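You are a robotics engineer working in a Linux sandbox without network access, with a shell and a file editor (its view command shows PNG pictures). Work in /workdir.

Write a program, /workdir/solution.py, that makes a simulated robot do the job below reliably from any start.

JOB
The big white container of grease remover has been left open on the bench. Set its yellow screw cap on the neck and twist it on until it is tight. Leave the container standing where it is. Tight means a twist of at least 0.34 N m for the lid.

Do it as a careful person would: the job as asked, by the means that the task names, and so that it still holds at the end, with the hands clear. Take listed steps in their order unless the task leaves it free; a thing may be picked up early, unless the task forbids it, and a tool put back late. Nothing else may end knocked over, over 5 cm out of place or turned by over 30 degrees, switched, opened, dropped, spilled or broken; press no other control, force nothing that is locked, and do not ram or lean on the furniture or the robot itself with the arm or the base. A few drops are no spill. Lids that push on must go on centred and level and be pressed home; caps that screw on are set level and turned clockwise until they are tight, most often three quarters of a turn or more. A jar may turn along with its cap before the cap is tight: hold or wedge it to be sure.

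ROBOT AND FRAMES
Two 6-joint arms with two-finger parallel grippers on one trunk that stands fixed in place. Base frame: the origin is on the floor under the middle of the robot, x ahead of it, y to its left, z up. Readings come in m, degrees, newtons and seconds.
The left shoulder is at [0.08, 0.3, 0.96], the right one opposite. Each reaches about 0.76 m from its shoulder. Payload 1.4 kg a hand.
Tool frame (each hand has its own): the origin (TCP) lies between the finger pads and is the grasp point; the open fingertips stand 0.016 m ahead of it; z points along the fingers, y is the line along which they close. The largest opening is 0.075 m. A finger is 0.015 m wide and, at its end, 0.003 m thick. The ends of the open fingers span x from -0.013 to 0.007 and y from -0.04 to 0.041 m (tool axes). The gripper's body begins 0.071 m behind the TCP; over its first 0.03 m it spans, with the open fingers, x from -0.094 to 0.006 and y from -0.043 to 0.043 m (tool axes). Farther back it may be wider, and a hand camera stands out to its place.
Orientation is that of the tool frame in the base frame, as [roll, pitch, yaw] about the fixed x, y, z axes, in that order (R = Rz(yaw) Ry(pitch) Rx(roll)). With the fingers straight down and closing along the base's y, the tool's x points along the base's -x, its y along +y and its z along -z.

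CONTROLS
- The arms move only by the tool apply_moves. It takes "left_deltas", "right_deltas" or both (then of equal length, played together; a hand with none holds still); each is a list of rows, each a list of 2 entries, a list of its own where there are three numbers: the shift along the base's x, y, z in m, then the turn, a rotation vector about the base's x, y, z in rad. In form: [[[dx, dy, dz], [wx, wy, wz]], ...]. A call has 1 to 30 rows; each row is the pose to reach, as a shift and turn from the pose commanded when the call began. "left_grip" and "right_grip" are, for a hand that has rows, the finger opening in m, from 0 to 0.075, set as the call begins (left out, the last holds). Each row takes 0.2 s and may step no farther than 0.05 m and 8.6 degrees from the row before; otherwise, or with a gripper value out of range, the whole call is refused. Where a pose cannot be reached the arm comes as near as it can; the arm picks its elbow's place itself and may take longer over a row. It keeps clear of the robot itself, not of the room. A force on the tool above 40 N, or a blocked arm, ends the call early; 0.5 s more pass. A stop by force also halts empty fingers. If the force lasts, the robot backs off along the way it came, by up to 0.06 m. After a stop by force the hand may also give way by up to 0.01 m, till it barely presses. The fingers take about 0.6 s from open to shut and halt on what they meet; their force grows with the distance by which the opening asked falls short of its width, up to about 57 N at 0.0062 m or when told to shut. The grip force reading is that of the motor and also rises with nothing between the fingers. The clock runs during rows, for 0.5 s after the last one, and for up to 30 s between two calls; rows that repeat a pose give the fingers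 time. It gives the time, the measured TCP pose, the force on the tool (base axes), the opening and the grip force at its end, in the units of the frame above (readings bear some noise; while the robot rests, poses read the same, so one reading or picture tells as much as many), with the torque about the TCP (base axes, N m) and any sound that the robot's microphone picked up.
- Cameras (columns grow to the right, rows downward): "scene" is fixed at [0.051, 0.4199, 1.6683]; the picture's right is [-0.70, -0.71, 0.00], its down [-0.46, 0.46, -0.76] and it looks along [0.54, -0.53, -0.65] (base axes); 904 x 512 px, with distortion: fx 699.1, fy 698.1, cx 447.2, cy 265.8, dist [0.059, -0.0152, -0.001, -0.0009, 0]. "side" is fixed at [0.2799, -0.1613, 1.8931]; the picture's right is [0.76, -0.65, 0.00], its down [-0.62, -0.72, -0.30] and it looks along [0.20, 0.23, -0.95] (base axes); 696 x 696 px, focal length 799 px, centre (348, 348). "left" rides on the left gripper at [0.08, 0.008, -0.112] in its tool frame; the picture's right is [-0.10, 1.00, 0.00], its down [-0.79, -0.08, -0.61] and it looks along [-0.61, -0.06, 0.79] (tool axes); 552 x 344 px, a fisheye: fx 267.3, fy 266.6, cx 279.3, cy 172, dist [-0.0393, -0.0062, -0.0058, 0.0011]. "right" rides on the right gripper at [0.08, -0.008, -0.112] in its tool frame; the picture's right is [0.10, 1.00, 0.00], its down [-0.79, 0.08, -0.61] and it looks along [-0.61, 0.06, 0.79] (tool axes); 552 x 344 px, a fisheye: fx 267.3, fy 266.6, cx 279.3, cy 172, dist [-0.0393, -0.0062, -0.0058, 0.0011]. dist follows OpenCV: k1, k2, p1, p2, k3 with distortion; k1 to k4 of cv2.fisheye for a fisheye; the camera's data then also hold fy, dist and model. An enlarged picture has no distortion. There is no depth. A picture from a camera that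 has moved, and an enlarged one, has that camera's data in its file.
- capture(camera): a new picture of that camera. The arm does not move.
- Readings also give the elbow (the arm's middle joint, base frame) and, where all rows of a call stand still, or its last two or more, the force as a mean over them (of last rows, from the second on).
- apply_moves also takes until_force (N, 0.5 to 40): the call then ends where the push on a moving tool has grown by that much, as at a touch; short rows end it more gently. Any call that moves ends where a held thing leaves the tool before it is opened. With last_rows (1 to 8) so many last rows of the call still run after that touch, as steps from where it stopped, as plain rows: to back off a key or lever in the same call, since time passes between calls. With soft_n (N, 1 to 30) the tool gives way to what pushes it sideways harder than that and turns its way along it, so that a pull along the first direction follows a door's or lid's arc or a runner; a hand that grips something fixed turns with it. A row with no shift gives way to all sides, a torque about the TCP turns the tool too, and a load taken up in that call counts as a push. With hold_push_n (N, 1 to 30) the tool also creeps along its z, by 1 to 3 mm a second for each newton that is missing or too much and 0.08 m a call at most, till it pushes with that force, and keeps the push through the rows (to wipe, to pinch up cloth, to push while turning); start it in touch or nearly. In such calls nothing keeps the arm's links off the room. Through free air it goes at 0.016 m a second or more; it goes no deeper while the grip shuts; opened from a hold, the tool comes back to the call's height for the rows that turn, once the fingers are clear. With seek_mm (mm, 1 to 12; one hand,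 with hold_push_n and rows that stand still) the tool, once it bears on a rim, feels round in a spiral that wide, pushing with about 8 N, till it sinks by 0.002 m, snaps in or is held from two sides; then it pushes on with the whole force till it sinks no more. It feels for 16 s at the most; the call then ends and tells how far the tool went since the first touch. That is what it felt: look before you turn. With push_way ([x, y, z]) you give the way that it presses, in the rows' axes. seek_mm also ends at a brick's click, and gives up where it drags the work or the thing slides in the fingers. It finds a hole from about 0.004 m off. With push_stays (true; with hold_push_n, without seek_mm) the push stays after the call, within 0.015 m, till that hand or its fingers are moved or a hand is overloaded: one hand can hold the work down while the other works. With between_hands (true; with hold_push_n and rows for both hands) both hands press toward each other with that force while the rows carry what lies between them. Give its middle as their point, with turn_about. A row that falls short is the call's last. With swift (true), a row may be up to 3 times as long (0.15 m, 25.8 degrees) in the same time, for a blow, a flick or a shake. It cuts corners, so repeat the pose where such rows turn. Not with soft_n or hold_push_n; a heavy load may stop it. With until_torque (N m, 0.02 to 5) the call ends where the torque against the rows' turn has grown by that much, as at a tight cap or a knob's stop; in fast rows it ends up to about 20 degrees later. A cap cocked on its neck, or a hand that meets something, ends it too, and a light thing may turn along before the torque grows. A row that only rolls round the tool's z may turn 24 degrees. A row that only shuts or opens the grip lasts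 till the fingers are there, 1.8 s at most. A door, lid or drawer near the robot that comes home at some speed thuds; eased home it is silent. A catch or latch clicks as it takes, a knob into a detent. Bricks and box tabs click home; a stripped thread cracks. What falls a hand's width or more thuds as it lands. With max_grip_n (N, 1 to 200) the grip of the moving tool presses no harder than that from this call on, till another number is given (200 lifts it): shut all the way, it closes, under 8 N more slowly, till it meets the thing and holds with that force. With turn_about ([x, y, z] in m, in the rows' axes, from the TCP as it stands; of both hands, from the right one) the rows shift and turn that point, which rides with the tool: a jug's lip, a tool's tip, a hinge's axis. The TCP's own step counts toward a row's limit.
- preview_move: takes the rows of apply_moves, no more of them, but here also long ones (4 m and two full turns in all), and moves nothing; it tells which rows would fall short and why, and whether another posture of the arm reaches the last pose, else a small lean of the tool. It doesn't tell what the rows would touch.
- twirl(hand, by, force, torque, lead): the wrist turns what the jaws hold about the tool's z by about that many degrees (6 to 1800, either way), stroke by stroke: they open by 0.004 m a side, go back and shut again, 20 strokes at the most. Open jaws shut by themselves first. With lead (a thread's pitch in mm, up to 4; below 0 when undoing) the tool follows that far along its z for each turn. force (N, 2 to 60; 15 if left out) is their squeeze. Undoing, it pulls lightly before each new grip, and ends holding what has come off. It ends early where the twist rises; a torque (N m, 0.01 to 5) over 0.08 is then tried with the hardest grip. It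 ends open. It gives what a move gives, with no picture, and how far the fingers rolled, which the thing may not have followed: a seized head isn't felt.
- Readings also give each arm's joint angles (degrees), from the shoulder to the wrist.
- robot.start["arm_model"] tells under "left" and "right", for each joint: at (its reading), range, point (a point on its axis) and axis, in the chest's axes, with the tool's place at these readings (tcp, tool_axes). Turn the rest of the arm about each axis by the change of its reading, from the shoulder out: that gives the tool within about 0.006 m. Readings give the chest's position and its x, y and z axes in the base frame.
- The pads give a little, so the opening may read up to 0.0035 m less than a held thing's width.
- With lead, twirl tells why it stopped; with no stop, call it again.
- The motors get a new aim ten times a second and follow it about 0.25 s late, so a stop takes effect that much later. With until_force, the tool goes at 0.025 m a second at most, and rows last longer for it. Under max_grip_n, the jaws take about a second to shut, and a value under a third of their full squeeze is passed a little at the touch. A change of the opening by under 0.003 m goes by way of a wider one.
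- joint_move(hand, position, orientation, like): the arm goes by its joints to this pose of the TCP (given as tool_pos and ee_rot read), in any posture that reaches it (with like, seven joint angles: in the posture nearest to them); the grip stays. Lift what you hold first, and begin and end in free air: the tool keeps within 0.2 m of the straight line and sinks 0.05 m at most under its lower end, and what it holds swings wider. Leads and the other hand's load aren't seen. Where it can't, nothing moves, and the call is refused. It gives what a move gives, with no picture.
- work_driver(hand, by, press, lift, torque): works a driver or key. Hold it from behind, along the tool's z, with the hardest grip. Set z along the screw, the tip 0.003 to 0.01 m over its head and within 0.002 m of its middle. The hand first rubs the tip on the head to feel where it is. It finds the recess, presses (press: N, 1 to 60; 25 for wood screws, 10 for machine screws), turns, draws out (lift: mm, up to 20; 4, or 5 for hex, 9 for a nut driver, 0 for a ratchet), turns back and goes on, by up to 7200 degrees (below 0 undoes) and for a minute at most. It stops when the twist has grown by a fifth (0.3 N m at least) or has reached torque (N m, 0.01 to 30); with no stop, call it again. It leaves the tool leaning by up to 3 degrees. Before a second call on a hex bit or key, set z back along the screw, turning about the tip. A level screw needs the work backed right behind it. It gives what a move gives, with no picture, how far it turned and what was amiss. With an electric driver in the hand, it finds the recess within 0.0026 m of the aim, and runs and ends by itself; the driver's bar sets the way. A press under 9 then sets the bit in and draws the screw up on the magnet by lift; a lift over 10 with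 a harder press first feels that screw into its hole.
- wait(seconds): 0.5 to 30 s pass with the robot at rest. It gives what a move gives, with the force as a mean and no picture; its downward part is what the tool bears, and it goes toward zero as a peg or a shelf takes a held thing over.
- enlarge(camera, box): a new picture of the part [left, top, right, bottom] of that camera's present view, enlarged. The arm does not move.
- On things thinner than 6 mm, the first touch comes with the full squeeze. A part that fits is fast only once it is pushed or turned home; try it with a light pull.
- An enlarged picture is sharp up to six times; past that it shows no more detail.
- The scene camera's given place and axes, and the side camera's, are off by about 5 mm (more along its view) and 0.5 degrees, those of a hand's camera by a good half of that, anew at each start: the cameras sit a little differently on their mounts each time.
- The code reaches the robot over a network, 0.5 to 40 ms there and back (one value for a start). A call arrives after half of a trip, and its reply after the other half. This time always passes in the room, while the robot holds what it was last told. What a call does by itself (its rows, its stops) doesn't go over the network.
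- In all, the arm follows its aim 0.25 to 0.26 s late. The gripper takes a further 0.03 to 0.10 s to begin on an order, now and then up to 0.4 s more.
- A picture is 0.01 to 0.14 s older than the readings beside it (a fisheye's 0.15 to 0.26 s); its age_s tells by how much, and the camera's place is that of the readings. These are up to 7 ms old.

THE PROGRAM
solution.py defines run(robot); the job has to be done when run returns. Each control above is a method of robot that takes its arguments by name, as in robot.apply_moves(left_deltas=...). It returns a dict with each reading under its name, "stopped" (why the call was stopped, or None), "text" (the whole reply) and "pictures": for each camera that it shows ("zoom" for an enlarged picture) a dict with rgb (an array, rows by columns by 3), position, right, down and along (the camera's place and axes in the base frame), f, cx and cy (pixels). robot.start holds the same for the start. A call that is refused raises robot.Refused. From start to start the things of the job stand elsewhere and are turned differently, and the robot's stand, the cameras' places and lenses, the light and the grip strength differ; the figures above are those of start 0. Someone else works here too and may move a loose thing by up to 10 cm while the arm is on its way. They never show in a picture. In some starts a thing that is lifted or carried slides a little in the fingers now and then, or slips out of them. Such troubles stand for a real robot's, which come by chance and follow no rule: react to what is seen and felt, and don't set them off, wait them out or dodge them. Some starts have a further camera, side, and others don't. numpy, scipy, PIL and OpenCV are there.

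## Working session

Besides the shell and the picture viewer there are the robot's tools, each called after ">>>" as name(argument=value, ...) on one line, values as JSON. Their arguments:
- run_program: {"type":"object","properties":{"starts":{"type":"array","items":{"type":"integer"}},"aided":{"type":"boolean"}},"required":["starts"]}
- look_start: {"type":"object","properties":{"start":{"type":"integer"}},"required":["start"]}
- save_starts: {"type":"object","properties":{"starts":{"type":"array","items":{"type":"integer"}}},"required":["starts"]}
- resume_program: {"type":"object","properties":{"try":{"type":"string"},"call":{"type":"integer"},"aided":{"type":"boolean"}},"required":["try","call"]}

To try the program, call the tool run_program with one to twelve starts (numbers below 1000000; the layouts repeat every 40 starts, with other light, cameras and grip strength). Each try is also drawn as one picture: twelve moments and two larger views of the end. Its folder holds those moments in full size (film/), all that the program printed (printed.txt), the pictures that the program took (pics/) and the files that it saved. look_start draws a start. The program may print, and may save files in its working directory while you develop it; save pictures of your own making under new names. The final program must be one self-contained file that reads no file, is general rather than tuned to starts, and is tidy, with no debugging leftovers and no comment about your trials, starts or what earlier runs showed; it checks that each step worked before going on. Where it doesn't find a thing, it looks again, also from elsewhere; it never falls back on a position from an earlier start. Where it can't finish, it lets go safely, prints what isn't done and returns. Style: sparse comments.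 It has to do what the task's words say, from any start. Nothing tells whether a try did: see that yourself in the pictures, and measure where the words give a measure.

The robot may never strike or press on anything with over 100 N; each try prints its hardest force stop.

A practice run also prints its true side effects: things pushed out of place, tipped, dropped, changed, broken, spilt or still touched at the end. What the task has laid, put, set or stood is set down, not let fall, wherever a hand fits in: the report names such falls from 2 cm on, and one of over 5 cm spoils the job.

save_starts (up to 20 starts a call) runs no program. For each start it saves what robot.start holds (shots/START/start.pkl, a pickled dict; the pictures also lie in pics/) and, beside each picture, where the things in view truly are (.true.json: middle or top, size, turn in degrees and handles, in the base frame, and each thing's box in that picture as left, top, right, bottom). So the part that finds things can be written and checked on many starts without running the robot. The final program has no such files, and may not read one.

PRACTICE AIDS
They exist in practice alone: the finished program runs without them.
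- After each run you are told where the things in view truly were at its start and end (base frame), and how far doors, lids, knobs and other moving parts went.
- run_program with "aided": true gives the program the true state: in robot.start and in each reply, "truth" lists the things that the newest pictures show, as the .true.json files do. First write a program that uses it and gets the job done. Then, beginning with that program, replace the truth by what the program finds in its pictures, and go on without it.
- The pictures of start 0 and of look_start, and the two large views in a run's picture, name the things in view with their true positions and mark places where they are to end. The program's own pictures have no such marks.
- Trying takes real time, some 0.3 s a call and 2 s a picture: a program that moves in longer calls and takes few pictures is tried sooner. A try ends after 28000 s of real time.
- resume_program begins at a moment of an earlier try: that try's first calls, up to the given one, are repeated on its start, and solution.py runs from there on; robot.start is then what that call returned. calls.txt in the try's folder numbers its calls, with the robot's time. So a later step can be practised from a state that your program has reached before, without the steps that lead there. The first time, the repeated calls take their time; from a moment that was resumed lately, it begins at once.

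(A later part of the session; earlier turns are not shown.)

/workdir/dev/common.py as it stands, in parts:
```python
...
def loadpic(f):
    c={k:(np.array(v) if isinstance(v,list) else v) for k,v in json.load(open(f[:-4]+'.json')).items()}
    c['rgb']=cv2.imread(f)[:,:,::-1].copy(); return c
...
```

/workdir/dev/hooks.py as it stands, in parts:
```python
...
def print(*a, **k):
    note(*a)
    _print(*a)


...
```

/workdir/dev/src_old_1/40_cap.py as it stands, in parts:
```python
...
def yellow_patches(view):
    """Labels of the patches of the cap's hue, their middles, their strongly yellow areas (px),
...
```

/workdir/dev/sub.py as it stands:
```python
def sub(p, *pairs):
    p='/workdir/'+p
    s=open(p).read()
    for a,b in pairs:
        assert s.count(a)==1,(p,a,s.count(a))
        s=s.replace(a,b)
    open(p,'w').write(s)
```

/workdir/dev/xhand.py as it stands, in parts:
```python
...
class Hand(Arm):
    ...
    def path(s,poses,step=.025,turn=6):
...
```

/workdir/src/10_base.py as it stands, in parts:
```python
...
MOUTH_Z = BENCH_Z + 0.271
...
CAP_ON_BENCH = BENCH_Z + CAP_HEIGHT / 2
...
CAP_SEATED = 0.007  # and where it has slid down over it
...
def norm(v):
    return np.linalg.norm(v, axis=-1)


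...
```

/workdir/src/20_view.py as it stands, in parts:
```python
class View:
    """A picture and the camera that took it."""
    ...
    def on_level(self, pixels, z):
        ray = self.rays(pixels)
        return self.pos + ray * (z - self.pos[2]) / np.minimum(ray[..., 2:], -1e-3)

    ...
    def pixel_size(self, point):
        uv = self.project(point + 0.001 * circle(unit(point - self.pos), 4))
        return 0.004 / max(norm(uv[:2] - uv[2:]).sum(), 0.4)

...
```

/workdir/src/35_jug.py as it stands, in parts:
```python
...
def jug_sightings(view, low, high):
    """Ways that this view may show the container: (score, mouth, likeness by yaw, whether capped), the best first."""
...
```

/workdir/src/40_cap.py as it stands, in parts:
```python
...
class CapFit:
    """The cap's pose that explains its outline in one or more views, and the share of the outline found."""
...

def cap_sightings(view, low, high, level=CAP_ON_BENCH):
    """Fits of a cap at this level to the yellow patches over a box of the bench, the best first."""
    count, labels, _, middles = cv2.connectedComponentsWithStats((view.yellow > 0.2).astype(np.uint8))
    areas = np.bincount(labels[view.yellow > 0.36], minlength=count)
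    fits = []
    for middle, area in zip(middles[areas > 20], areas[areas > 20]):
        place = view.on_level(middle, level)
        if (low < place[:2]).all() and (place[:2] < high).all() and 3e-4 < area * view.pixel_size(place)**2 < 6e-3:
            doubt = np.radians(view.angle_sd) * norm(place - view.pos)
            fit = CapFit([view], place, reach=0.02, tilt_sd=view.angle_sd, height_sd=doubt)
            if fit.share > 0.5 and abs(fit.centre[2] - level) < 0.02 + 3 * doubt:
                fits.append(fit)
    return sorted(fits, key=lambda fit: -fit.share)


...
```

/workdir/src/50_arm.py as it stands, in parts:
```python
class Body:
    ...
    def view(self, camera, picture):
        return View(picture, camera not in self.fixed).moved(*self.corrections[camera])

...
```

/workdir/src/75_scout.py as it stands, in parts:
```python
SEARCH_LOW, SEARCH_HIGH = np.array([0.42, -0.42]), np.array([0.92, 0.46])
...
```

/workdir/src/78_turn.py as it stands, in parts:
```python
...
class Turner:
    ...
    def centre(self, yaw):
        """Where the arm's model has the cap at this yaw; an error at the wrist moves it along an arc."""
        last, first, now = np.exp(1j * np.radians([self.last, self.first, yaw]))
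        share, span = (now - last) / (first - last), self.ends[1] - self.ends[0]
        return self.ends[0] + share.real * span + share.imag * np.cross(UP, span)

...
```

```bash
cd /workdir && cat src/78_turn.py src/80_job.py; cat dev/hooks.py dev/f_noside.py dev/build.py
```

```text
AIMED_TWIST = TIGHT + 0.1  # allows for the readings' friction
PRESS = 4.8  # N; keeps the container from turning along


class Turner:
    """Turns the seated cap stroke by stroke. The hand's camera finds it at both ends of each."""

    def __init__(self, scout, arm):
        self.scout, self.arm = scout, arm
        _, self.pitch, self.first, self.last = turning_plan(scout.room, arm, 0.003)
        log("turning", self.pitch, self.first, self.last)  # DEV
        if self.first - self.last < 12:
            raise Setback("the hand has no room to turn the cap")
        self.ends = np.array([scout.room.mouth + CAP_SEATED * UP] * 2)
        self.idle = self.twist = self.best = self.turned = self.strained = 0.0
        self.press = PRESS

    def centre(self, yaw):
        """Where the arm's model has the cap at this yaw; an error at the wrist moves it along an arc."""
        last, first, now = np.exp(1j * np.radians([self.last, self.first, yaw]))
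        share, span = (now - last) / (first - last), self.ends[1] - self.ends[0]
        return self.ends[0] + share.real * span + share.imag * np.cross(UP, span)

    def sweep(self, yaw, up=0.0):
        start = self.arm.yaw()
        yaws = np.linspace(start, yaw, int(abs(yaw - start) / 6) + 2)[1:]
        self.arm.glide(*[sighting_pose(self.centre(at) + up * UP, at, self.pitch) for at in yaws], turn=7.5)

    def sight(self, end):
        for up, reach in ((0.0, 0.012), (0.012, 0.02)):
            self.sweep((self.last, self.first)[end], up)
            fit = self.scout.own_view(self.arm, self.ends[end], reach=reach)
            if fit.share > 0.55:
                self.ends[end] = fit.centre
                return
        raise Setback("the cap is not seen on the neck")

    def gauge_friction(self):
        """The twist that the joints' friction shows in a stroke with open fingers."""
        self.sight(1)
        twists = []
        for yaw in np.linspace(self.first, self.last, 8)[1:]:
            self.sweep(yaw)
            twists.append(self.arm.reading("moment")[2])
        self.idle = np.mean(twists)
        log("idle", np.array(twists))  # DEV

    def grip(self):
        arm = self.arm
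        self.sight(0)
        for _ in range(3):
            self.sight(1)
            arm.glide(grip_pose(self.ends[1], self.first, self.pitch), step=0.012)
            arm.trim_height(self.ends[1, 2])
            if abs(arm.pose()[0][2] - self.ends[1, 2]) < 0.006:
                arm.shut()
                if arm.holds_cap() and abs(arm.pose()[0][2] - self.ends[1, 2]) < 0.008:
                    return
                arm.open()
        raise Setback("the fingers get no good grip on the cap")

    def stroke(self, after_stop):
        """Grip, press, turn and let go; tells whether the cap would turn no further."""
        arm, before = self.arm, self.ends[1].copy()
        self.grip()
        container_slides = after_stop and norm((self.ends[1] - before)[:2]) > 0.004
        place, axes = arm.pose()
        hold = (self.ends[1] - place) @ axes
        shift, hold = -hold[1] * axes[:, 1], hold * [1, 0, 1]
        yaw = start = arm.yaw()
        twists, stuck = [0.0, 0.0], False
        try:
            arm.follow([arm.posture()], (self.press, 0.0))
            while yaw > self.last and not stuck:
                step = min(3 if self.twist > 0.12 else 6, yaw - self.last + 0.5)
                yaw -= step
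                axes = tool_axes(yaw, self.pitch) @ rot([0, 0, np.arcsin(arm.pose()[1][2, 1])])
                arm.glide((self.centre(yaw) + shift - axes @ hold, axes), turn=7.5, effort=(self.press, self.twist))
                twists.append(arm.reading("moment")[2] - self.idle)
                self.twist = np.clip(0.3 * self.twist + 0.7 * twists[-1], 0, 0.7)
                self.best = max(self.best, np.mean(twists[-3:]), np.mean(twists[-2:]) - 0.04, twists[-1] * container_slides)
                self.strained = 0.0 if max(twists[-2:]) < 0.14 and len(twists) > 3 else self.strained + step * (twists[-1] > 0.2)
                stuck = self.best > AIMED_TWIST or self.strained > 28
                log("twist", round(twists[-1], 2), round(self.twist, 2), round(self.strained))  # DEV
        except Setback:  # an arm that trails its aim too far is stopped as blocked
            self.press *= 0.75
        self.turned += start - arm.yaw()
        arm.relax()
        arm.open()
        log("stroke", self.turned, self.best, self.strained, stuck)  # DEV
        return stuck

    def tighten(self):
        """Tells whether the cap took a tight cap's twist. A stop is tried again in a fresh grip,
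        unless the hand has strained for so long that the container must be turning along."""
        self.gauge_friction()
        stops = 0
        for _ in range(30):
            stops = stops + 1 if self.stroke(stops > 0) else 0
            if stops == 2 or (stops and self.strained > 20):
                return self.best > TIGHT + 0.04
            if self.turned > 720 or self.press < 0.4 * PRESS:
                break
            self.best = 0.0
        return False
ATTEMPTS = 7


class Job:
    def __init__(self, robot):
        self.body, self.room = Body(robot), Room()
        self.arms = [Arm(self.body, side) for side in ("left", "right")]
        self.scout = Scout(self.body, self.room, self.arms)
        self.busy, self.hold = None, None  # the arm that is at the cap, and its hold while it carries it
        self.capper, self.seated, self.tight = self.arms[0], False, False

    def approach(self, arm, true, guess, reach, doubt=0.0025):
        """Sight the cap with the arm's own camera, from higher up if need be, and set the arm right by it."""
        for extra in (0.0, 0.005, 0.01):
            if extra:
                place, axes = arm.pose()
                arm.glide((place + 0.012 * UP - 0.012 * axes[:, 2], axes))
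            fit = self.scout.own_view(arm, guess, reach=reach + extra)
            if fit.share > 0.6 and norm(fit.centre - guess) < 1.3 * (reach + extra):
                return arm.calibrate(fit, true, doubt)
        raise Setback("the cap is not where it was seen")

    def take(self, arm, cap):
        arm.shut()
        if not arm.holds_cap():
            raise Setback("the fingers missed the cap")
        self.hold, self.room.cap = Hold(arm, cap, UP), None

    def check_hold(self):
        arm = self.hold.arm
        self.body.settle()
        if not arm.holds_cap():
            raise Setback("the cap slipped from the fingers")
        fit = self.scout.own_view(arm, *self.hold.cap())
        if fit.ok:
            self.hold = Hold(arm, fit.centre, fit.axis)

    def pick(self, arm, yaw, pitch):
        scout, seen = self.scout, self.room.cap
        scout.travel(arm, arm.reach(*viewing_pose(seen, yaw, pitch, FAR)))
        scout.check_jug()
        scout.check_cap()
        doubt = 0.0025 if scout.caps else 0.03
        cap = self.approach(arm, seen, seen, 0.05, doubt)
        self.busy = arm
        arm.glide(viewing_pose(cap, yaw, pitch, NEAR))
        cap = self.approach(arm, seen, cap, 0.015, doubt)
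        arm.glide(grip_pose(cap, yaw, pitch, 0.008, 0.014), grip_pose(cap, yaw, pitch), step=0.012, settle=1)
        place, axes = self.lift(arm, cap, pitch)
        cap = place + axes @ self.hold.centre
        if np.abs((grip_pose(cap, yaw, pitch)[0] - place) @ axes)[[0, 2]].max() > 0.006:
            log("regrip", grip_pose(cap, yaw, pitch)[0] - place)  # DEV
            arm.glide((place + 0.02 * UP, axes), (place, axes), step=0.012, settle=1)
            self.hold, self.room.cap = None, cap
            arm.open()
            arm.glide(grip_pose(cap, yaw, pitch), settle=1)
            self.lift(arm, cap, pitch)
        scout.check_jug()

    def lift(self, arm, cap, pitch):
        """Grip the cap, lift it and see how it sits; gives the pose in which it was gripped."""
        self.take(arm, cap)
        place, axes = arm.pose()
        arm.glide((place + 0.02 * UP, axes), (place + carrying_height(pitch) * UP, axes))
        self.check_hold()
        return place, axes

    def carry(self, goal):
        arm = self.hold.arm
        arm.swing(level_route(self.room, arm, arm.pose(), goal, self.scout.other_balls(arm)))
        self.check_hold()

    def set_down(self, spot, yaw):
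        arm = self.hold.arm
        self.carry(self.hold.pose(yaw, spot + carrying_height(self.hold.pitch) * UP))
        arm.glide(*[self.hold.pose(yaw, spot + up * UP) for up in (0.02, 0.004, -0.002)], step=0.012)
        self.hold, self.room.cap = None, spot
        self.let_go(arm)

    def let_go(self, arm):
        """Open the fingers, back away from the cap and go to rest."""
        if arm is self.busy:
            arm.relax()
            arm.open()
            place, axes = arm.pose()
            arm.follow(arm.line([(place - back * axes[:, 2] + up * UP, axes) for back, up in ((0.02, 0.01), (0.08, 0.025))])[0])
            self.busy = None
        self.scout.travel(arm, arm.rest)
        if arm.reading("grip_width") < 0.07:
            arm.open()

    def put_back(self):
        """Return the cap in the hand to a free place on the bench."""
        room, arm = self.room, self.hold.arm
        arm.relax()
        cap = self.hold.cap()[0]
        if norm(cap - room.mouth) < 0.07:
            place, axes = arm.pose()
            lifted = place + max(MOUTH_Z + CAP_ON_THREAD + 0.03 - cap[2], 0.02) * UP
            arm.follow(arm.line([(lifted, axes), (lifted - 0.08 * heading(arm.yaw()), axes)])[0])
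        self.check_hold()
        with suppress(Setback):
            self.scout.check_jug()
        spots = edge_spots(room)
        merit, yaws, _ = best_grips(room, arm, spots, [self.hold.pitch])
        best = np.argmax(merit - 0.05 * norm(spots - cap))
        self.set_down(spots[best], yaws[best])

    def withdraw(self):
        for arm in sorted(self.arms, key=lambda arm: arm is self.busy):
            if self.hold and self.hold.arm is arm and arm.holds_cap():
                self.put_back()
            self.let_go(arm)
            arm.offset = np.zeros(6)
        self.hold = None

    def ready_cap(self):
        """Choose the capping arm, and its pitch and yaw for a side grip; the cap may have to be moved first."""
        for enough in (0.085, 0.055, 0.02):
            self.capper, level, yaw = side_grip_plan(self.room, self.arms, enough)
            log("plan", self.capper.side, level, yaw)  # DEV
            if yaw is not None:
                return self.capper, level, yaw
            arm, pitch, yaw, spot, spot_yaw = staging_plan(self.room, self.arms, self.capper, level)
            log("stage", arm.side, pitch, yaw, spot, spot_yaw)  # DEV
            self.pick(arm, yaw, pitch)
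            self.set_down(spot, spot_yaw)
            self.scout.survey()
        raise Setback("the cap does not come to lie where it can be gripped")

    def set_cap_on(self):
        room, scout = self.room, self.scout
        arm, pitch, yaw = self.ready_cap()
        facing = arm.facing(room.mouth)
        standoff = standoff_pose(room.mouth, facing, pitch)
        route = level_route(room, arm, grip_pose(room.cap, yaw, pitch, up=carrying_height(pitch)), standoff, scout.other_balls(arm))
        stroke = arm.solve(*grip_pose(room.mouth, facing + np.array([-30, 0, 30]), pitch))[0]
        viewing = arm.solve(*viewing_pose(room.cap, yaw, pitch, FAR))[0]
        scout.post_watch(scout.other(arm), facing, arm.balls(np.vstack([route[::3], stroke, viewing])))
        self.pick(arm, yaw, pitch)
        self.carry(standoff)
        scout.check_neck()
        checkpoint(self, "standoff", yaw=facing)  # DEV
        self.seat(facing)

    def sight_held_cap(self, hold, reach=0.012):
        """The hold as the cameras round the neck have it, which makes up for the arm's own errors."""
        self.body.settle()
        if not hold.arm.holds_cap():
            raise Setback("the cap slipped from the fingers")
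        fit = self.scout.all_views(*hold.cap(), reach)
        if not fit.ok or fit.error > 0.0045:
            raise Setback("the cap in the hand is not clearly seen")
        return Hold(hold.arm, fit.centre, fit.axis)

    def seat(self, yaw):
        """Set the cap level on the neck, and rock it round under a light push till it slides down."""
        arm, mouth, ways = self.hold.arm, self.room.mouth, heading(yaw + np.array([0, 90]))

        def pose(up, out=(0, 0), lean=(0, 0)):
            """For the cap so many mm over the thread, shifted (mm) and leant (degrees) ahead and left."""
            centre = mouth + (CAP_ON_THREAD + 0.001 * up) * UP + 0.001 * np.dot(out, ways)
            return hold.pose(yaw, centre, unit(UP + np.radians(lean) @ ways))

        def offset():
            return self.sight_held_cap(hold, 0.02).cap()[0] - mouth

        hold = self.hold
        try:
            hold = self.sight_held_cap(hold, 0.03)
        except Setback:  # high over the neck, more cameras see it
            self.check_hold()
            arm.glide(pose(34))
            hold = self.sight_held_cap(hold, 0.03)
        for attempt in range(5):
            for up in (16, 8, 8, 8, 8):
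                arm.glide(pose(up))
                hold = self.sight_held_cap(hold)
                if up == 8 and norm((hold.cap()[0] - mouth)[:2]) < 0.0013:
                    break
            arm.glide(pose(2), pose(-5), pose(-12))
            for push in (8, 12, 16):
                height = offset()[2]
                if height < CAP_SEATED + 0.007 or (push > 8 and height > CAP_ON_THREAD - 0.002):
                    break
                ring = heading(np.linspace(0, 360 * (-1)**attempt, 13))[:, :2]
                arm.glide(*[pose(-push, -way * [3, 5 if push == 8 else 2], 4 * way) for way in ring], pose(-push - 6))
            if push == 16 or height < CAP_SEATED + 0.007:
                arm.glide(pose(-16), effort=(1.5, 0))
                if (np.abs(offset() - CAP_SEATED * UP) < 0.0035).all():
                    arm.relax()
                    arm.open()
                    self.hold, self.seated = None, True
                    checkpoint(self, "seated")  # DEV
                    return
            arm.glide(pose(0), pose(16))
            self.check_hold()
        raise Setback("the cap does not go over the neck")

    def reach_for_cap(self):
        """Bring the open fingers of the better placed hand round the cap on the neck."""
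        room = self.room
        arm = max(self.arms, key=lambda arm: capping_plan(room, arm)[0])
        true, yaw, pitch = room.mouth + CAP_SEATED * UP, arm.facing(room.mouth), turning_plan(room, arm, 0.003)[1]
        self.scout.travel(arm, arm.reach(*grip_pose(true, yaw, pitch, 0.09, 0.02)))
        cap = self.approach(arm, true, true, 0.05)
        self.busy = arm
        arm.glide(grip_pose(cap, yaw, pitch, 0.045, 0.012))
        cap = self.approach(arm, true, cap, 0.015)
        arm.glide(grip_pose(cap, yaw, pitch), step=0.012)
        if not self.seated:
            arm.trim_height(cap[2])
            self.take(arm, cap)
            raise Setback("the cap does not sit right on the neck")

    def tighten(self):
        arm, true = self.busy, self.room.mouth + CAP_SEATED * UP
        turner, cap = Turner(self.scout, arm), arm.pose()[0]
        arm.glide(sighting_pose(cap, arm.yaw(), turner.pitch), step=0.012)
        self.approach(arm, true, cap, 0.02)
        self.tight = turner.tighten()
        if not self.tight and turner.turned > 720:
            self.seated = False
            raise Setback("the cap does not take the thread")
        if not self.tight:
            raise Trouble("the cap does not take the full twist")
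        self.let_go(arm)
        self.scout.all_views(true)  # DEV

    def work(self):
        self.scout.survey()
        if not self.room.capped:
            self.seated = self.tight = False
            self.set_cap_on()
            self.tighten()
        elif not self.tight:
            self.reach_for_cap()
            self.tighten()
        else:
            return True
        return False


def run(robot):
    robot = Counting(robot)  # DEV
    job = Job(robot)
    while sum(arm.setbacks for arm in job.arms) < ATTEMPTS:
        try:
            job.withdraw()
            if job.work():
                print("Done: the cap is on the container and tight.")
                return
        except Setback as setback:
            job.capper.setbacks += 1
            print(f"Setback: {setback}.")
        except (Trouble, robot.Refused) as trouble:
            print(f"Giving up: {trouble}.")
            break
    for _ in range(2):
        with suppress(Setback, robot.Refused):
            job.withdraw()
    if not job.tight:
        print("Not done: the cap is", "on the neck but not tight." if job.seated else "not screwed on.")


np.set_printoptions(precision=4, suppress=True, linewidth=220)
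TRUTH = {}
CALLS = [0]


_print, _file = print, open("log.txt", "a")


def note(*a, **k):
    _print(*a, file=_file, flush=True)


def print(*a, **k):
    note(*a)
    _print(*a)


def log(*a):
    note("  >", *a)


def _take(reply):
    for t in reply.get("truth", []) or []:
        TRUTH[t["name"].split()[0]] = t


def _true():
    L, J = TRUTH.get("lid"), TRUTH.get("grease")
    if not L or not J:
        return ""
    d = np.array(L["centre"]) - np.r_[J["centre"][:2], MOUTH_Z]
    where = f"rel{np.round(d * 1e3).astype(int).tolist()}" if norm(d) < 0.1 else f"{L['centre']}"
    return f"lid {where} y{L['yaw']} t{L['tilt']} jug{J['centre'][:2]} y{J['yaw']} t{J['tilt']}".replace(", ", " ")


def _ypr(R):
    return np.degrees([np.arctan2(-R[0, 1], R[1, 1]), np.arctan2(-R[2, 2], -R[2, 0]), np.arcsin(R[2, 1])]).round(1)


def _dev(self, arguments=None):
    o = self.readings
    _take(self.robot.start) if not TRUTH else None
    _take(o)
    if arguments is None:
        return
    h = "left" if "left_deltas" in arguments else "right"
    R = Rotation.from_euler("xyz", o[h + "_ee_rot"], degrees=True).as_matrix()
    note(f"t{o['time_s']:.0f} {h[0]} n{len(arguments[h + '_deltas'])} {np.array(o[h + '_tool_pos'])} {_ypr(R)} F{np.round(o[h + '_contact_force']).astype(int)} Mz{o[h + '_moment'][2]:.2f} w{o[h + '_grip_width'] * 1e3:.1f} {_true()}",
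          o.get("stopped") or "", o.get("heard") or "", *[o[k] for k in o if "out of reach" in k], flush=True)


Body.dev = _dev


def log_own(job, arm, fit):
    p, R = arm.pose()
    yaw = _ypr(R)[0]
    F = np.column_stack([heading(yaw), heading(yaw + 90), UP])
    log("own", arm.side, fit.ok, round(fit.share, 2), fit.centre, "d", ((fit.centre - p) @ F * 1e3).round(1), "tilt", np.degrees(fit.axis @ F)[:2].round(1))


def log_held(job, fit, views, guess, axis):
    log("held", fit.ok, np.round(getattr(fit, "shares", 0), 2), ((fit.centre - job.room.mouth) * 1e3).round(1), "tilt", np.degrees(fit.axis)[:2].round(1),
        round(angle_between(fit.axis, UP), 1), "err", round(fit.error * 1e3, 2), "surprise", ((fit.centre - guess) * 1e3).round(1), round(angle_between(axis, fit.axis), 1), _true())
    tiles = []
    for view in views:
        u, v = view.project(fit.centre)
        h = 0.05 / view.pixel_size(fit.centre)
        k = 300 / (2 * h)
        im = cv2.warpAffine(view.rgb, np.array([[k, 0, -k * (u - h)], [0, k, -k * (v - h)]]), (300, 300), flags=cv2.INTER_AREA)
        hull = view.project(fit.centre + CAP_PROFILE[:, None, :1] * circle(fit.axis, 64) + CAP_PROFILE[:, None, 1:] * fit.axis).reshape(-1, 2)
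        for pts, col in ((cv2.convexHull(hull.astype(np.float32))[:, 0], (255, 0, 0)), (view.project(job.room.mouth + NECK_RADIUS * circle(UP, 40)), (0, 0, 255))):
            for q in (pts - [u - h, v - h]) * k:
                cv2.circle(im, (int(round(q[0])), int(round(q[1]))), 1, col, -1)
        tiles.append(im)
    CALLS[0] += 1
    if tiles:
        cv2.imwrite(f"held_{CALLS[0]:02d}.png", np.hstack(tiles)[:, :, ::-1])


import pickle


class Counting:
    def __init__(self, robot, count=0):
        self._robot, self.count = robot, count

    def __getattr__(self, name):
        thing = getattr(self._robot, name)
        if name in ("apply_moves", "wait", "capture", "enlarge"):
            def call(**k):
                self.count += 1
                return thing(**k)
            return call
        return thing


def checkpoint(job, name, **extra):
    job.body.still = False
    job.body.settle()
    robot, readings = job.body.robot, job.body.readings
    for v in job.body.latest.values():
        v.edge_maps = {}
        vars(v).pop('colours', None), vars(v).pop('yellow', None)
    seen = {}

    def enc(o):
        if isinstance(o, (Job, Body, Room, Arm, Scout, Hold, View)):
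            if id(o) not in seen:
                seen[id(o)] = None
                seen[id(o)] = (type(o).__name__, {k: enc(v) for k, v in vars(o).items() if k not in ("robot", "readings")})
            return ("@", id(o))
        if isinstance(o, list):
            return [enc(v) for v in o]
        if isinstance(o, dict):
            return {k: enc(v) for k, v in o.items()}
        return o
    root = enc(job)
    pickle.dump([root, seen, extra, robot.count, dict(TRUTH)], open(f"{name}.pkl", "wb"))
    log("checkpoint", name, "call", robot.count)


def restore(robot, path):
    root, seen, extra, count, truth = pickle.load(open(path, "rb"))
    TRUTH.update(truth)
    made = {k: object.__new__(globals()[cls]) for k, (cls, _) in seen.items()}

    def dec(o):
        if isinstance(o, tuple) and len(o) == 2 and isinstance(o[0], str) and o[0] == "@":
            return made[o[1]]
        if isinstance(o, list):
            return [dec(v) for v in o]
        if isinstance(o, dict):
            return {k: dec(v) for k, v in o.items()}
        return o
    for k, (_, d) in seen.items():
        vars(made[k]).update(dec(d))
    job = dec(root)
    job.body.robot, job.body.readings = Counting(robot, count), robot.start
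    return job, extra
_init = Body.__init__
def _noside(self, robot):
    _init(self, robot)
    self.fixed.remove("side")
Body.__init__ = _noside
import glob, sys, re
parts = [open(f).read().rstrip('\n') for f in sorted(glob.glob('/workdir/src/*.py'))]
text = '\n\n\n'.join(parts) + '\n'
if 'final' in sys.argv:
    text = ''.join(l for l in text.splitlines(True) if not l.rstrip().endswith('# DEV'))
else:
    text += open('/workdir/dev/hooks.py').read()
    for extra in sys.argv[1:]:
        text += '\n\n' + open(extra).read()
compile(text, 'solution.py', 'exec')
open('/workdir/solution.py', 'w').write(text)
print(len(text.splitlines()), 'lines')
```

```bash
cd /workdir && ls runs | tail -15; tail -60 runs/043_start150/log.txt | cut -c1-220; ls runs/043_start150/pics | tail -30; cat dev/V.py; cat dev/pics.py
```

```text
042_start85
042_start87
042_start9
043_start144
043_start150
043_start159
043_start173
043_start177
043_start180
043_start187
043_start211
043_start235
043_start238
043_start245
043_start87
t247 l n1 [0.6176 0.2478 1.0897] [-34.4   4.9   0.6] F[0 0 0] Mz0.00 w74.9 lid rel[0 0 5] y42.0 t0 jug[0.623 0.248] y76.0 t0  
  > stroke 241.94122736323413 0.05428571428571429 0.0 False
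t249 l n4 [0.608  0.2536 1.1047] [-34.4   4.8  -0.3] F[ 3 -1  0] Mz0.04 w74.9 lid rel[0 0 5] y42.0 t0 jug[0.623 0.248] y76.0 t0  
  > own left True 0.88 [0.6192 0.2388 1.0744] d [ 12.5  -1.6 -14. ] tilt [0.3 0.1]
t253 l n13 [0.6093 0.2432 1.1047] [25.3  4.9 -6.2] F[-5  2 -2] Mz-0.05 w74.9 lid rel[0 0 5] y42.0 t0 jug[0.623 0.248] y76.0 t0  
  > own left True 0.92 [0.6205 0.2406 1.0743] d [ 12.5  -1.3 -13.9] tilt [ 0.3 -0. ]
t256 l n5 [0.6182 0.2449 1.0923] [25.   4.9 -6.2] F[-1 -1  2] Mz0.00 w74.9 lid rel[0 0 5] y42.0 t0 jug[0.623 0.248] y76.0 t0  
t259 l n1 [0.6172 0.249  1.0917] [25.8  5.  -5.9] F[-6  1  1] Mz0.03 w46.1 lid rel[0 0 5] y42.0 t0 jug[0.623 0.248] y76.0 t0  
t261 l n4 [0.6173 0.2492 1.0893] [25.8  5.3 -5.8] F[-2  0  4] Mz0.02 w46.1 lid rel[0 0 5] y42.0 t0 jug[0.623 0.248] y76.0 t0  
t262 l n4 [0.617  0.2493 1.0911] [20.1  4.8 -5.5] F[ 4 -3  5] Mz0.29 w46.1 lid rel[0 0 5] y36.0 t0 jug[0.623 0.248] y76.0 t0  
  > twist 0.22 0.16 6
t263 l n4 [0.6173 0.2486 1.0916] [17.1  4.7 -5.4] F[ 4 -2  5] Mz0.34 w46.1 lid rel[0 0 5] y34.0 t0 jug[0.623 0.248] y76.0 t0  
  > twist 0.27 0.24 9
t265 l n4 [0.6172 0.2488 1.092 ] [13.6  4.3 -5.1] F[ 6 -2  5] Mz0.44 w46.1 lid rel[0 0 5] y30.0 t0 jug[0.623 0.248] y76.0 t0  
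  > twist 0.37 0.33 12
t266 l n4 [0.6167 0.2486 1.0922] [10.6  4.3 -4.7] F[ 8 -3  5] Mz0.51 w46.1 lid rel[0 0 5] y27.0 t0 jug[0.622 0.248] y75.0 t0  
  > twist 0.44 0.41 15
t267 l n4 [0.6164 0.2477 1.0919] [ 7.8  4.3 -4.5] F[ 8 -2  5] Mz0.55 w46.1 lid rel[0 0 5] y25.0 t0 jug[0.622 0.248] y75.0 t0  
  > twist 0.48 0.46 18
t269 l n4 [0.6155 0.2465 1.0922] [ 4.4  4.  -4.2] F[ 5 -1  2] Mz0.54 w46.1 lid rel[0 0 5] y21.0 t0 jug[0.622 0.248] y73.0 t0  
  > twist 0.47 0.47 21
t271 l n6 [0.6158 0.2469 1.0938] [ 4.6  3.6 -4.3] F[-5  0 -1] Mz0.07 w46.1 lid rel[0 0 5] y22.0 t0 jug[0.622 0.248] y73.0 t0  
t272 l n1 [0.6157 0.2476 1.0938] [ 4.7  3.6 -4.3] F[-2  0  0] Mz0.00 w74.9 lid rel[0 0 5] y22.0 t0 jug[0.622 0.248] y73.0 t0  
  > stroke 263.2282693606389 0.46761904761904766 21.0 True
t272 l n2 [0.616  0.2475 1.0956] [ 4.7  3.3 -4.4] F[4 1 2] Mz-0.01 w74.9 lid rel[0 0 5] y22.0 t0 jug[0.622 0.248] y73.0 t0  
t273 l n1 [0.6162 0.248  1.0956] [ 4.8  3.3 -4.4] F[-1  0  0] Mz-0.01 w74.9 lid rel[0 0 5] y22.0 t0 jug[0.622 0.248] y73.0 t0  
t276 l n9 [0.537  0.2422 1.1324] [ 5.1  2.9 -4.6] F[5 0 2] Mz-0.01 w74.9 lid rel[0 0 5] y22.0 t0 jug[0.622 0.248] y73.0 t0  
t280 l n21 [0.4115 0.3015 0.8875] [ 3.8 84.9 -0.1] F[-4 -1  0] Mz0.01 w74.9 lid rel[0 0 5] y22.0 t0 jug[0.622 0.248] y73.0 t0  
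  > held True [0.93 0.95] [-1.1 -2.3  5.6] tilt [ 0.3 -0.4] 0.5 err 0.23 surprise [-1.1 -2.3 -1.4] 0.5 lid rel[0 0 5] y22.0 t0 jug[0.622 0.248] y73.0 t0
t288 r n27 [ 0.3968 -0.3012  0.887 ] [-0.1 90.4 -0. ] F[6 1 0] Mz-0.07 w0.0 lid rel[0 0 5] y22.0 t0 jug[0.622 0.248] y73.0 t0  
t289 r n1 [ 0.3963 -0.3021  0.8872] [ 0.1 90.5 -0. ] F[2 1 0] Mz0.00 w74.9 lid rel[0 0 5] y22.0 t0 jug[0.622 0.248] y73.0 t0  
  > jug scene 0.32 [0.6225 0.225  1.071 ] 72 False
  > neck scene [0.6456 0.1525 1.1149] [-0.      0.0003  1.    ] 0.46
  > jug scene 0.27 [0.855 0.41  1.071] 240 False
  > neck scene [0.8594 0.3341 1.1074] [-0.0005 -0.0001  1.    ] 0.51
t295 l n13 [0.3641 0.4736 0.9426] [29.3 79.2  0.5] F[ 2  0 -1] Mz0.02 w74.9 lid rel[0 0 5] y22.0 t0 jug[0.622 0.248] y73.0 t0  
t298 r n13 [ 0.3542 -0.4725  0.9388] [-30.1  81.1  -0.7] F[ 2 -1 -1] Mz0.00 w74.9 lid rel[0 0 5] y22.0 t0 jug[0.622 0.248] y73.0 t0  
  > jug scene 0.38 [0.62  0.23  1.071] 72 False
  > neck scene [0.6449 0.1546 1.1135] [-0.      0.0001  1.    ] 0.56
t305 l n18 [0.3739 0.154  0.9411] [-25.4  79.7   0.5] F[-4  1 -1] Mz0.04 w74.9 lid rel[0 0 5] y22.0 t0 jug[0.622 0.248] y73.0 t0  
t309 r n17 [ 0.3728 -0.1575  0.9445] [25.3 80.3  0.1] F[-5 -2 -2] Mz-0.01 w74.9 lid rel[0 0 5] y22.0 t0 jug[0.622 0.248] y73.0 t0  
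  > jug scene 0.43 [0.6199 0.2345 1.071 ] 84 True
t313 l n11 [0.3995 0.299  0.884 ] [-1.2 89.5  0.5] F[-4  0  0] Mz0.01 w74.9 lid rel[0 0 5] y22.0 t0 jug[0.622 0.248] y73.0 t0  
t316 r n11 [ 0.3949 -0.3031  0.8865] [-0.1 90.6 -0.8] F[0 0 1] Mz0.01 w74.9 lid rel[0 0 5] y22.0 t0 jug[0.622 0.248] y73.0 t0  
t322 l n27 [0.4249 0.2347 1.3749] [-142.6  115.1   68.9] F[-1  1 -5] Mz0.07 w74.9 lid rel[0 0 5] y22.0 t0 jug[0.622 0.248] y73.0 t0  
  > jug left 0.51 [0.6303 0.2427 1.071 ] 60 True
t334 l n30 [0.4581 0.2001 1.259 ] [ -7.5  38.  -38.9] F[ 2 -1  0] Mz-0.05 w74.9 lid rel[0 0 5] y22.0 t0 jug[0.622 0.248] y73.0 t0  
t338 l n19 [0.375  0.1965 1.3667] [117.  143.  -47.6] F[1 1 4] Mz0.01 w74.9 lid rel[0 0 5] y22.0 t0 jug[0.622 0.248] y73.0 t0  
  > jug left 0.53 [0.6326 0.2484 1.071 ] 66 True
t351 l n27 [0.3957 0.2992 0.8829] [-0.1 90.   0.4] F[-4  2  2] Mz0.06 w74.9 lid rel[0 0 5] y22.0 t0 jug[0.622 0.248] y73.0 t0  
t357 r n27 [ 0.4248 -0.2317  1.3744] [144.3 116.5 -68.7] F[ 0 -1  0] Mz-0.04 w74.9 lid rel[0 0 5] y22.0 t0 jug[0.622 0.248] y73.0 t0  
  > jug right 0.54 [0.6071 0.2247 1.071 ] 54 True
t370 r n30 [ 0.4575 -0.2032  1.2609] [ 7.9 37.3 38.8] F[6 0 8] Mz-0.07 w74.9 lid rel[0 0 5] y22.0 t0 jug[0.622 0.248] y73.0 t0  
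t374 r n19 [ 0.3756 -0.1983  1.3669] [-117.1  143.    47.6] F[-3  3 -8] Mz-0.06 w74.9 lid rel[0 0 5] y22.0 t0 jug[0.622 0.248] y73.0 t0  
  > jug right 0.27 [ 0.67   -0.1575  1.041 ] 150 False
  > neck right [ 0.7026 -0.1552  1.0048] [ 0.1008 -0.0193  0.9947] 0.44
  > jug right 0.27 [ 0.6575 -0.1575  1.056 ] 150 False
  > neck right [ 0.7021 -0.1552  1.0054] [ 0.1086 -0.0249  0.9938] 0.45
t388 r n27 [ 0.3932 -0.3041  0.8812] [ 0.2 91.2 -0.5] F[1 0 1] Mz-0.03 w74.9 lid rel[0 0 5] y22.0 t0 jug[0.622 0.248] y73.0 t0  
Giving up: the cap is not to be seen.
246_zoom.json
246_zoom.png
266_zoom.json
266_zoom.png
267_zoom.json
267_zoom.png
270_scene.json
270_scene.png
272_zoom.json
272_zoom.png
273_zoom.json
273_zoom.png
276_scene.json
276_scene.png
278_zoom.json
278_zoom.png
281_scene.json
281_scene.png
286_left.json
286_left.png
291_left.json
291_left.png
296_right.json
296_right.png
300_right.json
300_right.png
301_zoom.json
301_zoom.png
303_zoom.json
303_zoom.png
import glob, pickle, json, time, sys
for _f in sorted(glob.glob('/workdir/src/*.py')): exec(compile(open(_f).read(),_f,'exec'))
from common import load, loadpic
np.set_printoptions(precision=4,suppress=True,linewidth=200)
def crop(view,P,r,draws,S=400):
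    u,v=view.project(P); h=r/view.pixel_size(P); k=S/(2*h)
    im=cv2.warpAffine(view.rgb,np.array([[k,0,-k*(u-h)],[0,k,-k*(v-h)]]),(S,S),flags=cv2.INTER_CUBIC)
    for pts,col in draws:
        for p in (pts-[u-h,v-h])*k: cv2.circle(im,(int(round(p[0])),int(round(p[1]))),1,col,-1)
    return im
def cap_pts(view,c,a):
    h=view.project(c+CAP_PROFILE[:,None,:1]*circle(a,64)+CAP_PROFILE[:,None,1:]*a).reshape(-1,2)
    return cv2.convexHull(h.astype(np.float32))[:,0]
def save(ims,cols,f='/workdir/dev/v.png'):
    ims=list(ims)+[np.zeros_like(ims[0])]*(-len(ims)%cols)
    cv2.imwrite(f,np.vstack([np.hstack(ims[k:k+cols]) for k in range(0,len(ims),cols)])[:,:,::-1])
import sys, glob, cv2, numpy as np
# pics.py cols height run:idx,idx ...
cols, H = int(sys.argv[1]), int(sys.argv[2]); ims=[]
for a in sys.argv[3:]:
    run, idx = a.split(':')
    for i in idx.split(','):
        f = glob.glob(f'/workdir/runs/{run}/{i}') if '.png' in i else glob.glob(f'/workdir/runs/{run}/pics/{int(i):03d}_*.png')
        im = cv2.imread(f[0]); k=H/im.shape[0]; im=cv2.resize(im,None,fx=k,fy=k,interpolation=cv2.INTER_AREA)[:H]
        cv2.putText(im, run[4:]+' '+f[0].split('/')[-1][:-4], (3,14), 0, .45, (0,0,255), 1); ims.append(im)
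rows=[np.hstack(ims[k:k+cols]) for k in range(0,len(ims),cols)]; W=max(r.shape[1] for r in rows)
cv2.imwrite('/workdir/dev/v.png', np.vstack([np.pad(r,((0,0),(0,W-r.shape[1]),(0,0))) for r in rows]))
```

```bash
cd /workdir && python dev/pics.py 2 400 043_start150:270,276,281,272 && head -20 runs/043_start150/log.txt | cut -c1-200; cat runs/043_start150/pics/272_zoom.json | head -c 900
```

```text
  > jug scene 0.56 [0.62   0.2425 1.071 ] 78 False
  > neck scene [0.6177 0.2469 1.0674] [-0.0007  0.0004  1.    ] 0.97
  > survey 0.5280000000000002 [0.6197 0.2406 1.071 ] 78 False [0.6279 0.0027 0.811 ] ['scene']
  > plan left 8 None
  > stage left 47 -27.6460972480715 [0.579 0.03  0.811] -27.493901065168153
t8 l n18 [0.5676 0.0352 0.9249] [-27.5  47.2   0.2] F[-6  4 -1] Mz0.00 w74.9 lid [0.63 0.01 0.811] y-90.0 t0 jug[0.623 0.248] y76.0 t0  
  > jug scene 0.55 [0.62   0.2425 1.071 ] 78 False
  > neck scene [0.6195 0.2412 1.0707] [-0.0007  0.0002  1.    ] 0.95
  > own left True 0.99 [ 0.6347 -0.0054  0.8243] d [  78.2   -5.  -100.8] tilt [-3.2  2.1]
  > calibrate left [ -6.9   8.1 -13.3] [ 0.2  0.8 -0.3  2.2  1.  -1.9] [-0.7  0.4 -0.  -1.   0.8]
t13 l n8 [0.6266 0.001  0.8729] [-27.2  44.1  -2. ] F[-9  4 -1] Mz0.02 w74.9 lid [0.63 0.01 0.811] y-90.0 t0 jug[0.623 0.248] y76.0 t0  
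  > own left True 0.99 [0.6254 0.0037 0.8105] d [  5.2   0.2 -51.4] tilt [-0.8  0.5]
  > calibrate left [ 2.4 -1.   0.5] [ 0.3  1.1 -1.2  3.   1.2 -2.4] [-1.   0.5 -0.  -1.   0.6]
t16 l n8 [ 0.6286 -0.0009  0.8304] [-26.7  43.6  -2.4] F[-7  2  2] Mz-0.07 w74.9 lid [0.63 0.01 0.811] y-90.0 t0 jug[0.623 0.248] y76.0 t0  
t18 l n4 [ 0.6297 -0.001   0.8307] [-26.7  43.6  -2.4] F[ 2 -1  1] Mz-0.02 w74.9 lid [0.63 0.01 0.811] y-90.0 t0 jug[0.623 0.248] y76.0 t0  
t20 l n1 [ 0.6308 -0.      0.831 ] [-26.4  43.4  -2.6] F[ 7 -4  1] Mz-0.01 w46.4 lid [0.629 0.008 0.811] y-90.0 t0 jug[0.623 0.248] y76.0 t0  
t21 l n6 [ 0.6311 -0.0007  0.8592] [-26.5  43.2  -2.7] F[ 0  0 -3] Mz-0.03 w46.4 lid [0.63 0.008 0.838] y-90.0 t0 jug[0.623 0.248] y76.0 t0  
  > own left True 1.21 [0.6246 0.002  0.8401] d [ 0.5 -2.2 -8.5] tilt [-0.9  0.8]
  > jug scene 0.51 [0.62   0.2425 1.071 ] 78 False
  > neck scene [0.6198 0.2403 1.0712] [-0.0006  0.0004  1.    ] 0.96
{"position": [0.8894, -0.6288, 1.5657], "right": [0.843, 0.538, 0.0], "down": [0.294, -0.4607, -0.8374], "along": [-0.4505, 0.7059, -0.5465], "f": 6303.2, "cx": -1030.3, "cy": 623.2, "age_s": 0.07}
```

View /workdir/dev/v.png

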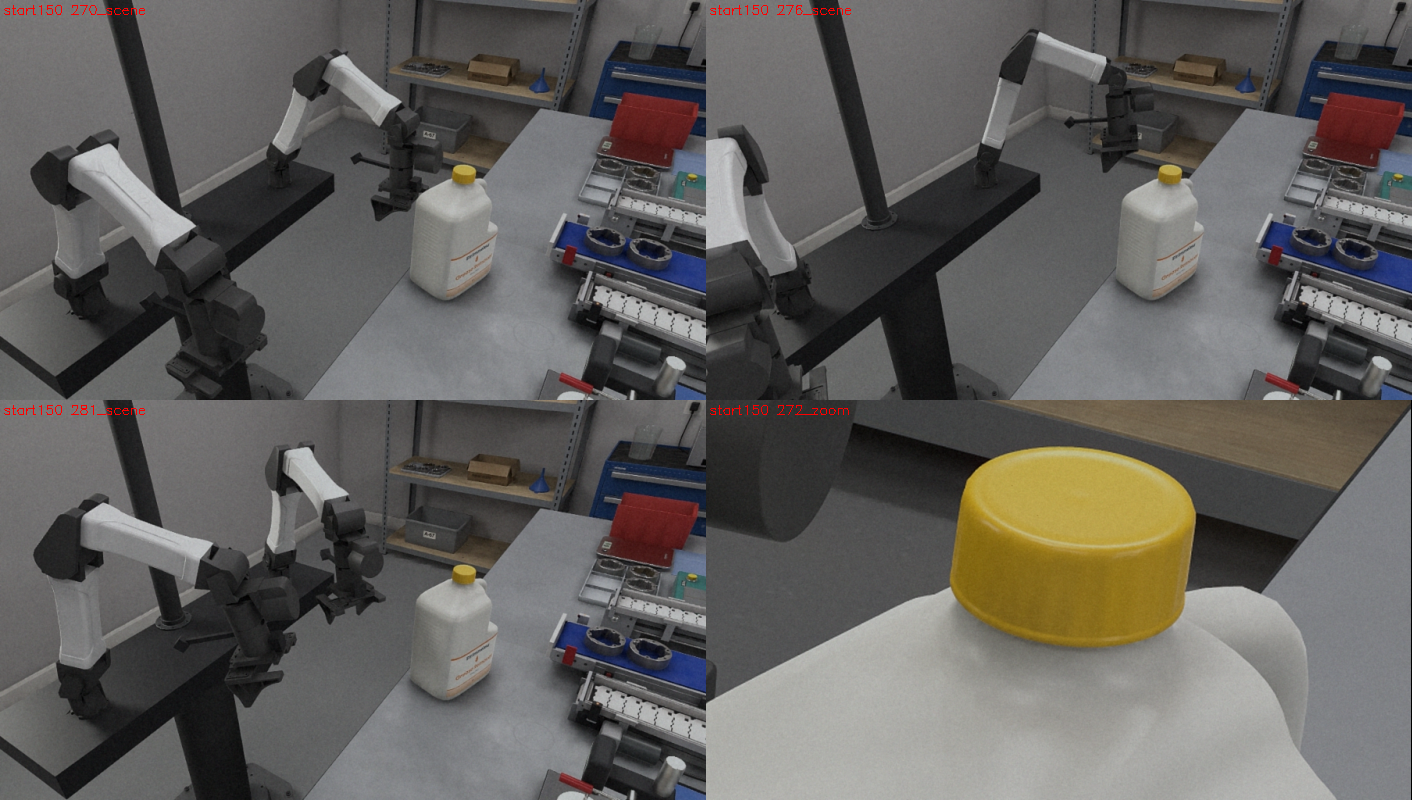

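```bash
cd /workdir/dev && cat common.py && cat > t40.py <<'E'
from V import *
log=print
for n in (270,276,281):
    v=View(loadpic(f'/workdir/runs/043_start150/pics/{n}_scene.png'))
    level=MOUTH_Z+CAP_SEATED
    count, labels, _, middles = cv2.connectedComponentsWithStats((v.yellow > 0.2).astype(np.uint8))
    areas = np.bincount(labels[v.yellow > 0.36], minlength=count)
    for middle, area in zip(middles[areas > 20], areas[areas > 20]):
        place=v.on_level(middle,level)
        if (SEARCH_LOW < place[:2]).all() and (place[:2] < SEARCH_HIGH).all():
            doubt = np.radians(v.angle_sd) * norm(place - v.pos)
            fit = CapFit([v], place, reach=0.02, tilt_sd=v.angle_sd, height_sd=doubt)
            print(n,middle,area*v.pixel_size(place)**2,place,fit.centre,fit.share,doubt)
    for s in jug_sightings(v,SEARCH_LOW,SEARCH_HIGH): print('  ',round(s[0],2),s[1],s[2].max(),s[3])
E
python t40.py
```

```text
import pickle, json, glob, numpy as np, cv2
def load(i):
    s=pickle.load(open(f'/workdir/shots/{i}/start.pkl','rb')); T={}
    for f in glob.glob(f'/workdir/shots/{i}/pics/*.true.json'):
        for t in json.load(open(f))['things']: T[t['name']]=t
    return s,T
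def loadpic(f):
    c={k:(np.array(v) if isinstance(v,list) else v) for k,v in json.load(open(f[:-4]+'.json')).items()}
    c['rgb']=cv2.imread(f)[:,:,::-1].copy(); return c
def project(c,P):
    d=np.asarray(P,float)-c['position']; x,y,z=d@c['right'],d@c['down'],d@c['along']
    k=c.get('dist')
    if c.get('model')=='fisheye':
        r=np.hypot(x,y)+1e-12; t=np.arctan2(r,z); s=t*(1+k[0]*t**2+k[1]*t**4+k[2]*t**6+k[3]*t**8)/r; x,y=x*s,y*s
    else:
        x,y=x/z,y/z
        if k is not None:
            r=x*x+y*y; s=1+k[0]*r+k[1]*r*r+k[4]*r**3
            x,y=x*s+2*k[2]*x*y+k[3]*(r+2*x*x),y*s+k[2]*(r+2*y*y)+2*k[3]*x*y
    return np.stack([c['cx']+c['f']*x,c['cy']+c.get('fy',c['f'])*y],-1)
def ortho(c,z,x0,x1,y0,y1,res):
    X,Y=np.meshgrid(np.arange(x1,x0,-res),np.arange(y1,y0,-res),indexing='ij')
    uv=project(c,np.stack([X,Y,np.full_like(X,z)],-1)).astype(np.float32)
    return cv2.remap(c['rgb'],uv[...,0],uv[...,1],cv2.INTER_LINEAR)
270 [606.7681 202.1873] 0.0018885018671767019 [0.611  0.3177 1.078 ] [0.6296 0.3285 1.079 ] 0.23896044653815193 0.009603855054884298
   0.33 [0.6225 0.2275 1.071 ] 0.3052531260970194 False
   0.25 [0.855  0.4075 1.071 ] 0.2039445267894301 False
   0.24 [0.855  0.3475 1.071 ] 0.1666686894192135 False
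   0.2 [0.8525 0.28   1.071 ] 0.12930864255896027 False
276 [605.3321 201.8107] 0.0018969981227329685 [0.6084 0.3177 1.078 ] [0.6293 0.3284 1.0789] 0.24193709605448954 0.00960992912707698
   0.37 [0.62  0.23  1.071] 0.367153338338804 False
   0.23 [0.84  0.41  1.071] 0.17490433079678774 False
   0.23 [0.855  0.3475 1.071 ] 0.1707008776767727 False
   0.21 [0.8525 0.28   1.071 ] 0.1279990090641504 False
281 [591.6648 198.5102] 0.001965588105189211 [0.5839 0.3171 1.078 ] [0.6138 0.2522 1.0695] 1.0339115397135417 0.009662195491767289
   0.63 [0.6186 0.237  1.071 ] 0.384944960829526 True
   0.29 [0.6225 0.2275 1.071 ] 0.2408392334314031 False
   0.26 [0.8575 0.4075 1.071 ] 0.21354714897016952 False
   0.24 [0.855  0.3475 1.071 ] 0.16639075274345963 False
   0.21 [0.8525 0.28   1.071 ] 0.13209268303637764 False
```

```bash
cd /workdir && python - <<'E'
import sys; sys.path.insert(0,'dev')
from sub import sub
sub('src/40_cap.py',
('''def cap_sightings(view, low, high, level=CAP_ON_BENCH):
    """Fits of a cap at this level to the yellow patches over a box of the bench, the best first."""
    count, labels, _, middles = cv2.connectedComponentsWithStats((view.yellow > 0.2).astype(np.uint8))
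    areas = np.bincount(labels[view.yellow > 0.36], minlength=count)
    fits = []
    for middle, area in zip(middles[areas > 20], areas[areas > 20]):
        place = view.on_level(middle, level)
        if (low < place[:2]).all() and (place[:2] < high).all() and 3e-4 < area * view.pixel_size(place)**2 < 6e-3:
            doubt = np.radians(view.angle_sd) * norm(place - view.pos)
            fit = CapFit([view], place, reach=0.02, tilt_sd=view.angle_sd, height_sd=doubt)
            if fit.share > 0.5 and abs(fit.centre[2] - level) < 0.02 + 3 * doubt:
                fits.append(fit)
    return sorted(fits, key=lambda fit: -fit.share)
''','''def yellow_patches(view, level):
    """Middles, at this level, of the yellow patches of about a cap's size; a higher bar parts them from wood."""
    places = []
    for bar in (0.2, 0.4, 0.55):
        count, labels, _, middles = cv2.connectedComponentsWithStats((view.yellow > bar).astype(np.uint8))
        areas = np.bincount(labels[view.yellow > 0.36], minlength=count)
        for middle, area in zip(middles[1:], areas[1:]):
            if area > 20:
                place = view.on_level(middle, level)
                if 3e-4 < area * view.pixel_size(place)**2 < 6e-3 and all(norm(place - other) > 0.012 for other in places):
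                    places.append(place)
    return places


def cap_sightings(view, low, high, level=CAP_ON_BENCH):
    """Fits of a cap at this level over a box of the bench, the best first."""
    fits = []
    for place in yellow_patches(view, level):
        if (low < place[:2]).all() and (place[:2] < high).all():
            doubt = np.radians(view.angle_sd) * norm(place - view.pos)
            fit = CapFit([view], place, reach=0.02, tilt_sd=view.angle_sd, height_sd=doubt)
            if fit.share > 0.5 and abs(fit.centre[2] - level) < 0.02 + 3 * doubt:
                fits.append(fit)
    return sorted(fits, key=lambda fit: -fit.share)
'''))
E
cd dev && python t40.py | grep -v '^2'; ls ../shots | wc -l; ls ../shots | tr '\n' ' '
cd ..; grep -h "neck scene\|neck side" runs/04*/log.txt runs/03*/log.txt | awk '{print $NF}' | sort -n | uniq -c | head -50
```

```text
   0.69 [0.6185 0.2366 1.071 ] 0.4551552324398779 True
   0.33 [0.6225 0.2275 1.071 ] 0.3052531260970194 False
   0.25 [0.855  0.4075 1.071 ] 0.2039445267894301 False
   0.24 [0.855  0.3475 1.071 ] 0.1666686894192135 False
   0.2 [0.8525 0.28   1.071 ] 0.12930864255896027 False
   0.69 [0.6185 0.2367 1.071 ] 0.44597963759875603 True
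   0.37 [0.62  0.23  1.071] 0.367153338338804 False
   0.23 [0.84  0.41  1.071] 0.17490433079678774 False
   0.23 [0.855  0.3475 1.071 ] 0.1707008776767727 False
   0.21 [0.8525 0.28   1.071 ] 0.1279990090641504 False
   0.64 [0.6187 0.2364 1.071 ] 0.3808846746915666 True
   0.63 [0.6186 0.237  1.071 ] 0.384944960829526 True
   0.29 [0.6225 0.2275 1.071 ] 0.2408392334314031 False
   0.26 [0.8575 0.4075 1.071 ] 0.21354714897016952 False
   0.24 [0.855  0.3475 1.071 ] 0.16639075274345963 False
   0.21 [0.8525 0.28   1.071 ] 0.13209268303637764 False
52
0 1 10 11 11164 12 13 13205 14 15 15246 16 17 18 19 2 20 21 22 23 24 25 26 27 28 29 3 30 31 317287 32 33 34 35 36 37 38 39 4 419328 5 5041 521369 6 7 7082 8 85 87 9 9123 923410       1 0.3
      2 0.31
      1 0.33
      1 0.36
      1 0.37
      2 0.39
      3 0.4
      3 0.41
      3 0.42
      2 0.43
      2 0.44
      2 0.46
      1 0.51
      1 0.53
      1 0.56
      8 0.57
      4 0.59
      8 0.6
     10 0.61
      1 0.64
      3 0.66
      5 0.67
      2 0.68
      1 0.69
      1 0.7
      1 0.71
      7 0.72
      1 0.77
      1 0.79
      6 0.8
      6 0.81
      3 0.82
      8 0.83
      4 0.84
     21 0.85
     23 0.86
     47 0.87
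     41 0.88
     56 0.89
     66 0.9
     62 0.91
     70 0.92
     52 0.93
     44 0.94
     66 0.95
     81 0.96
     49 0.97
     58 0.98
     72 0.99
    283 1.0
```

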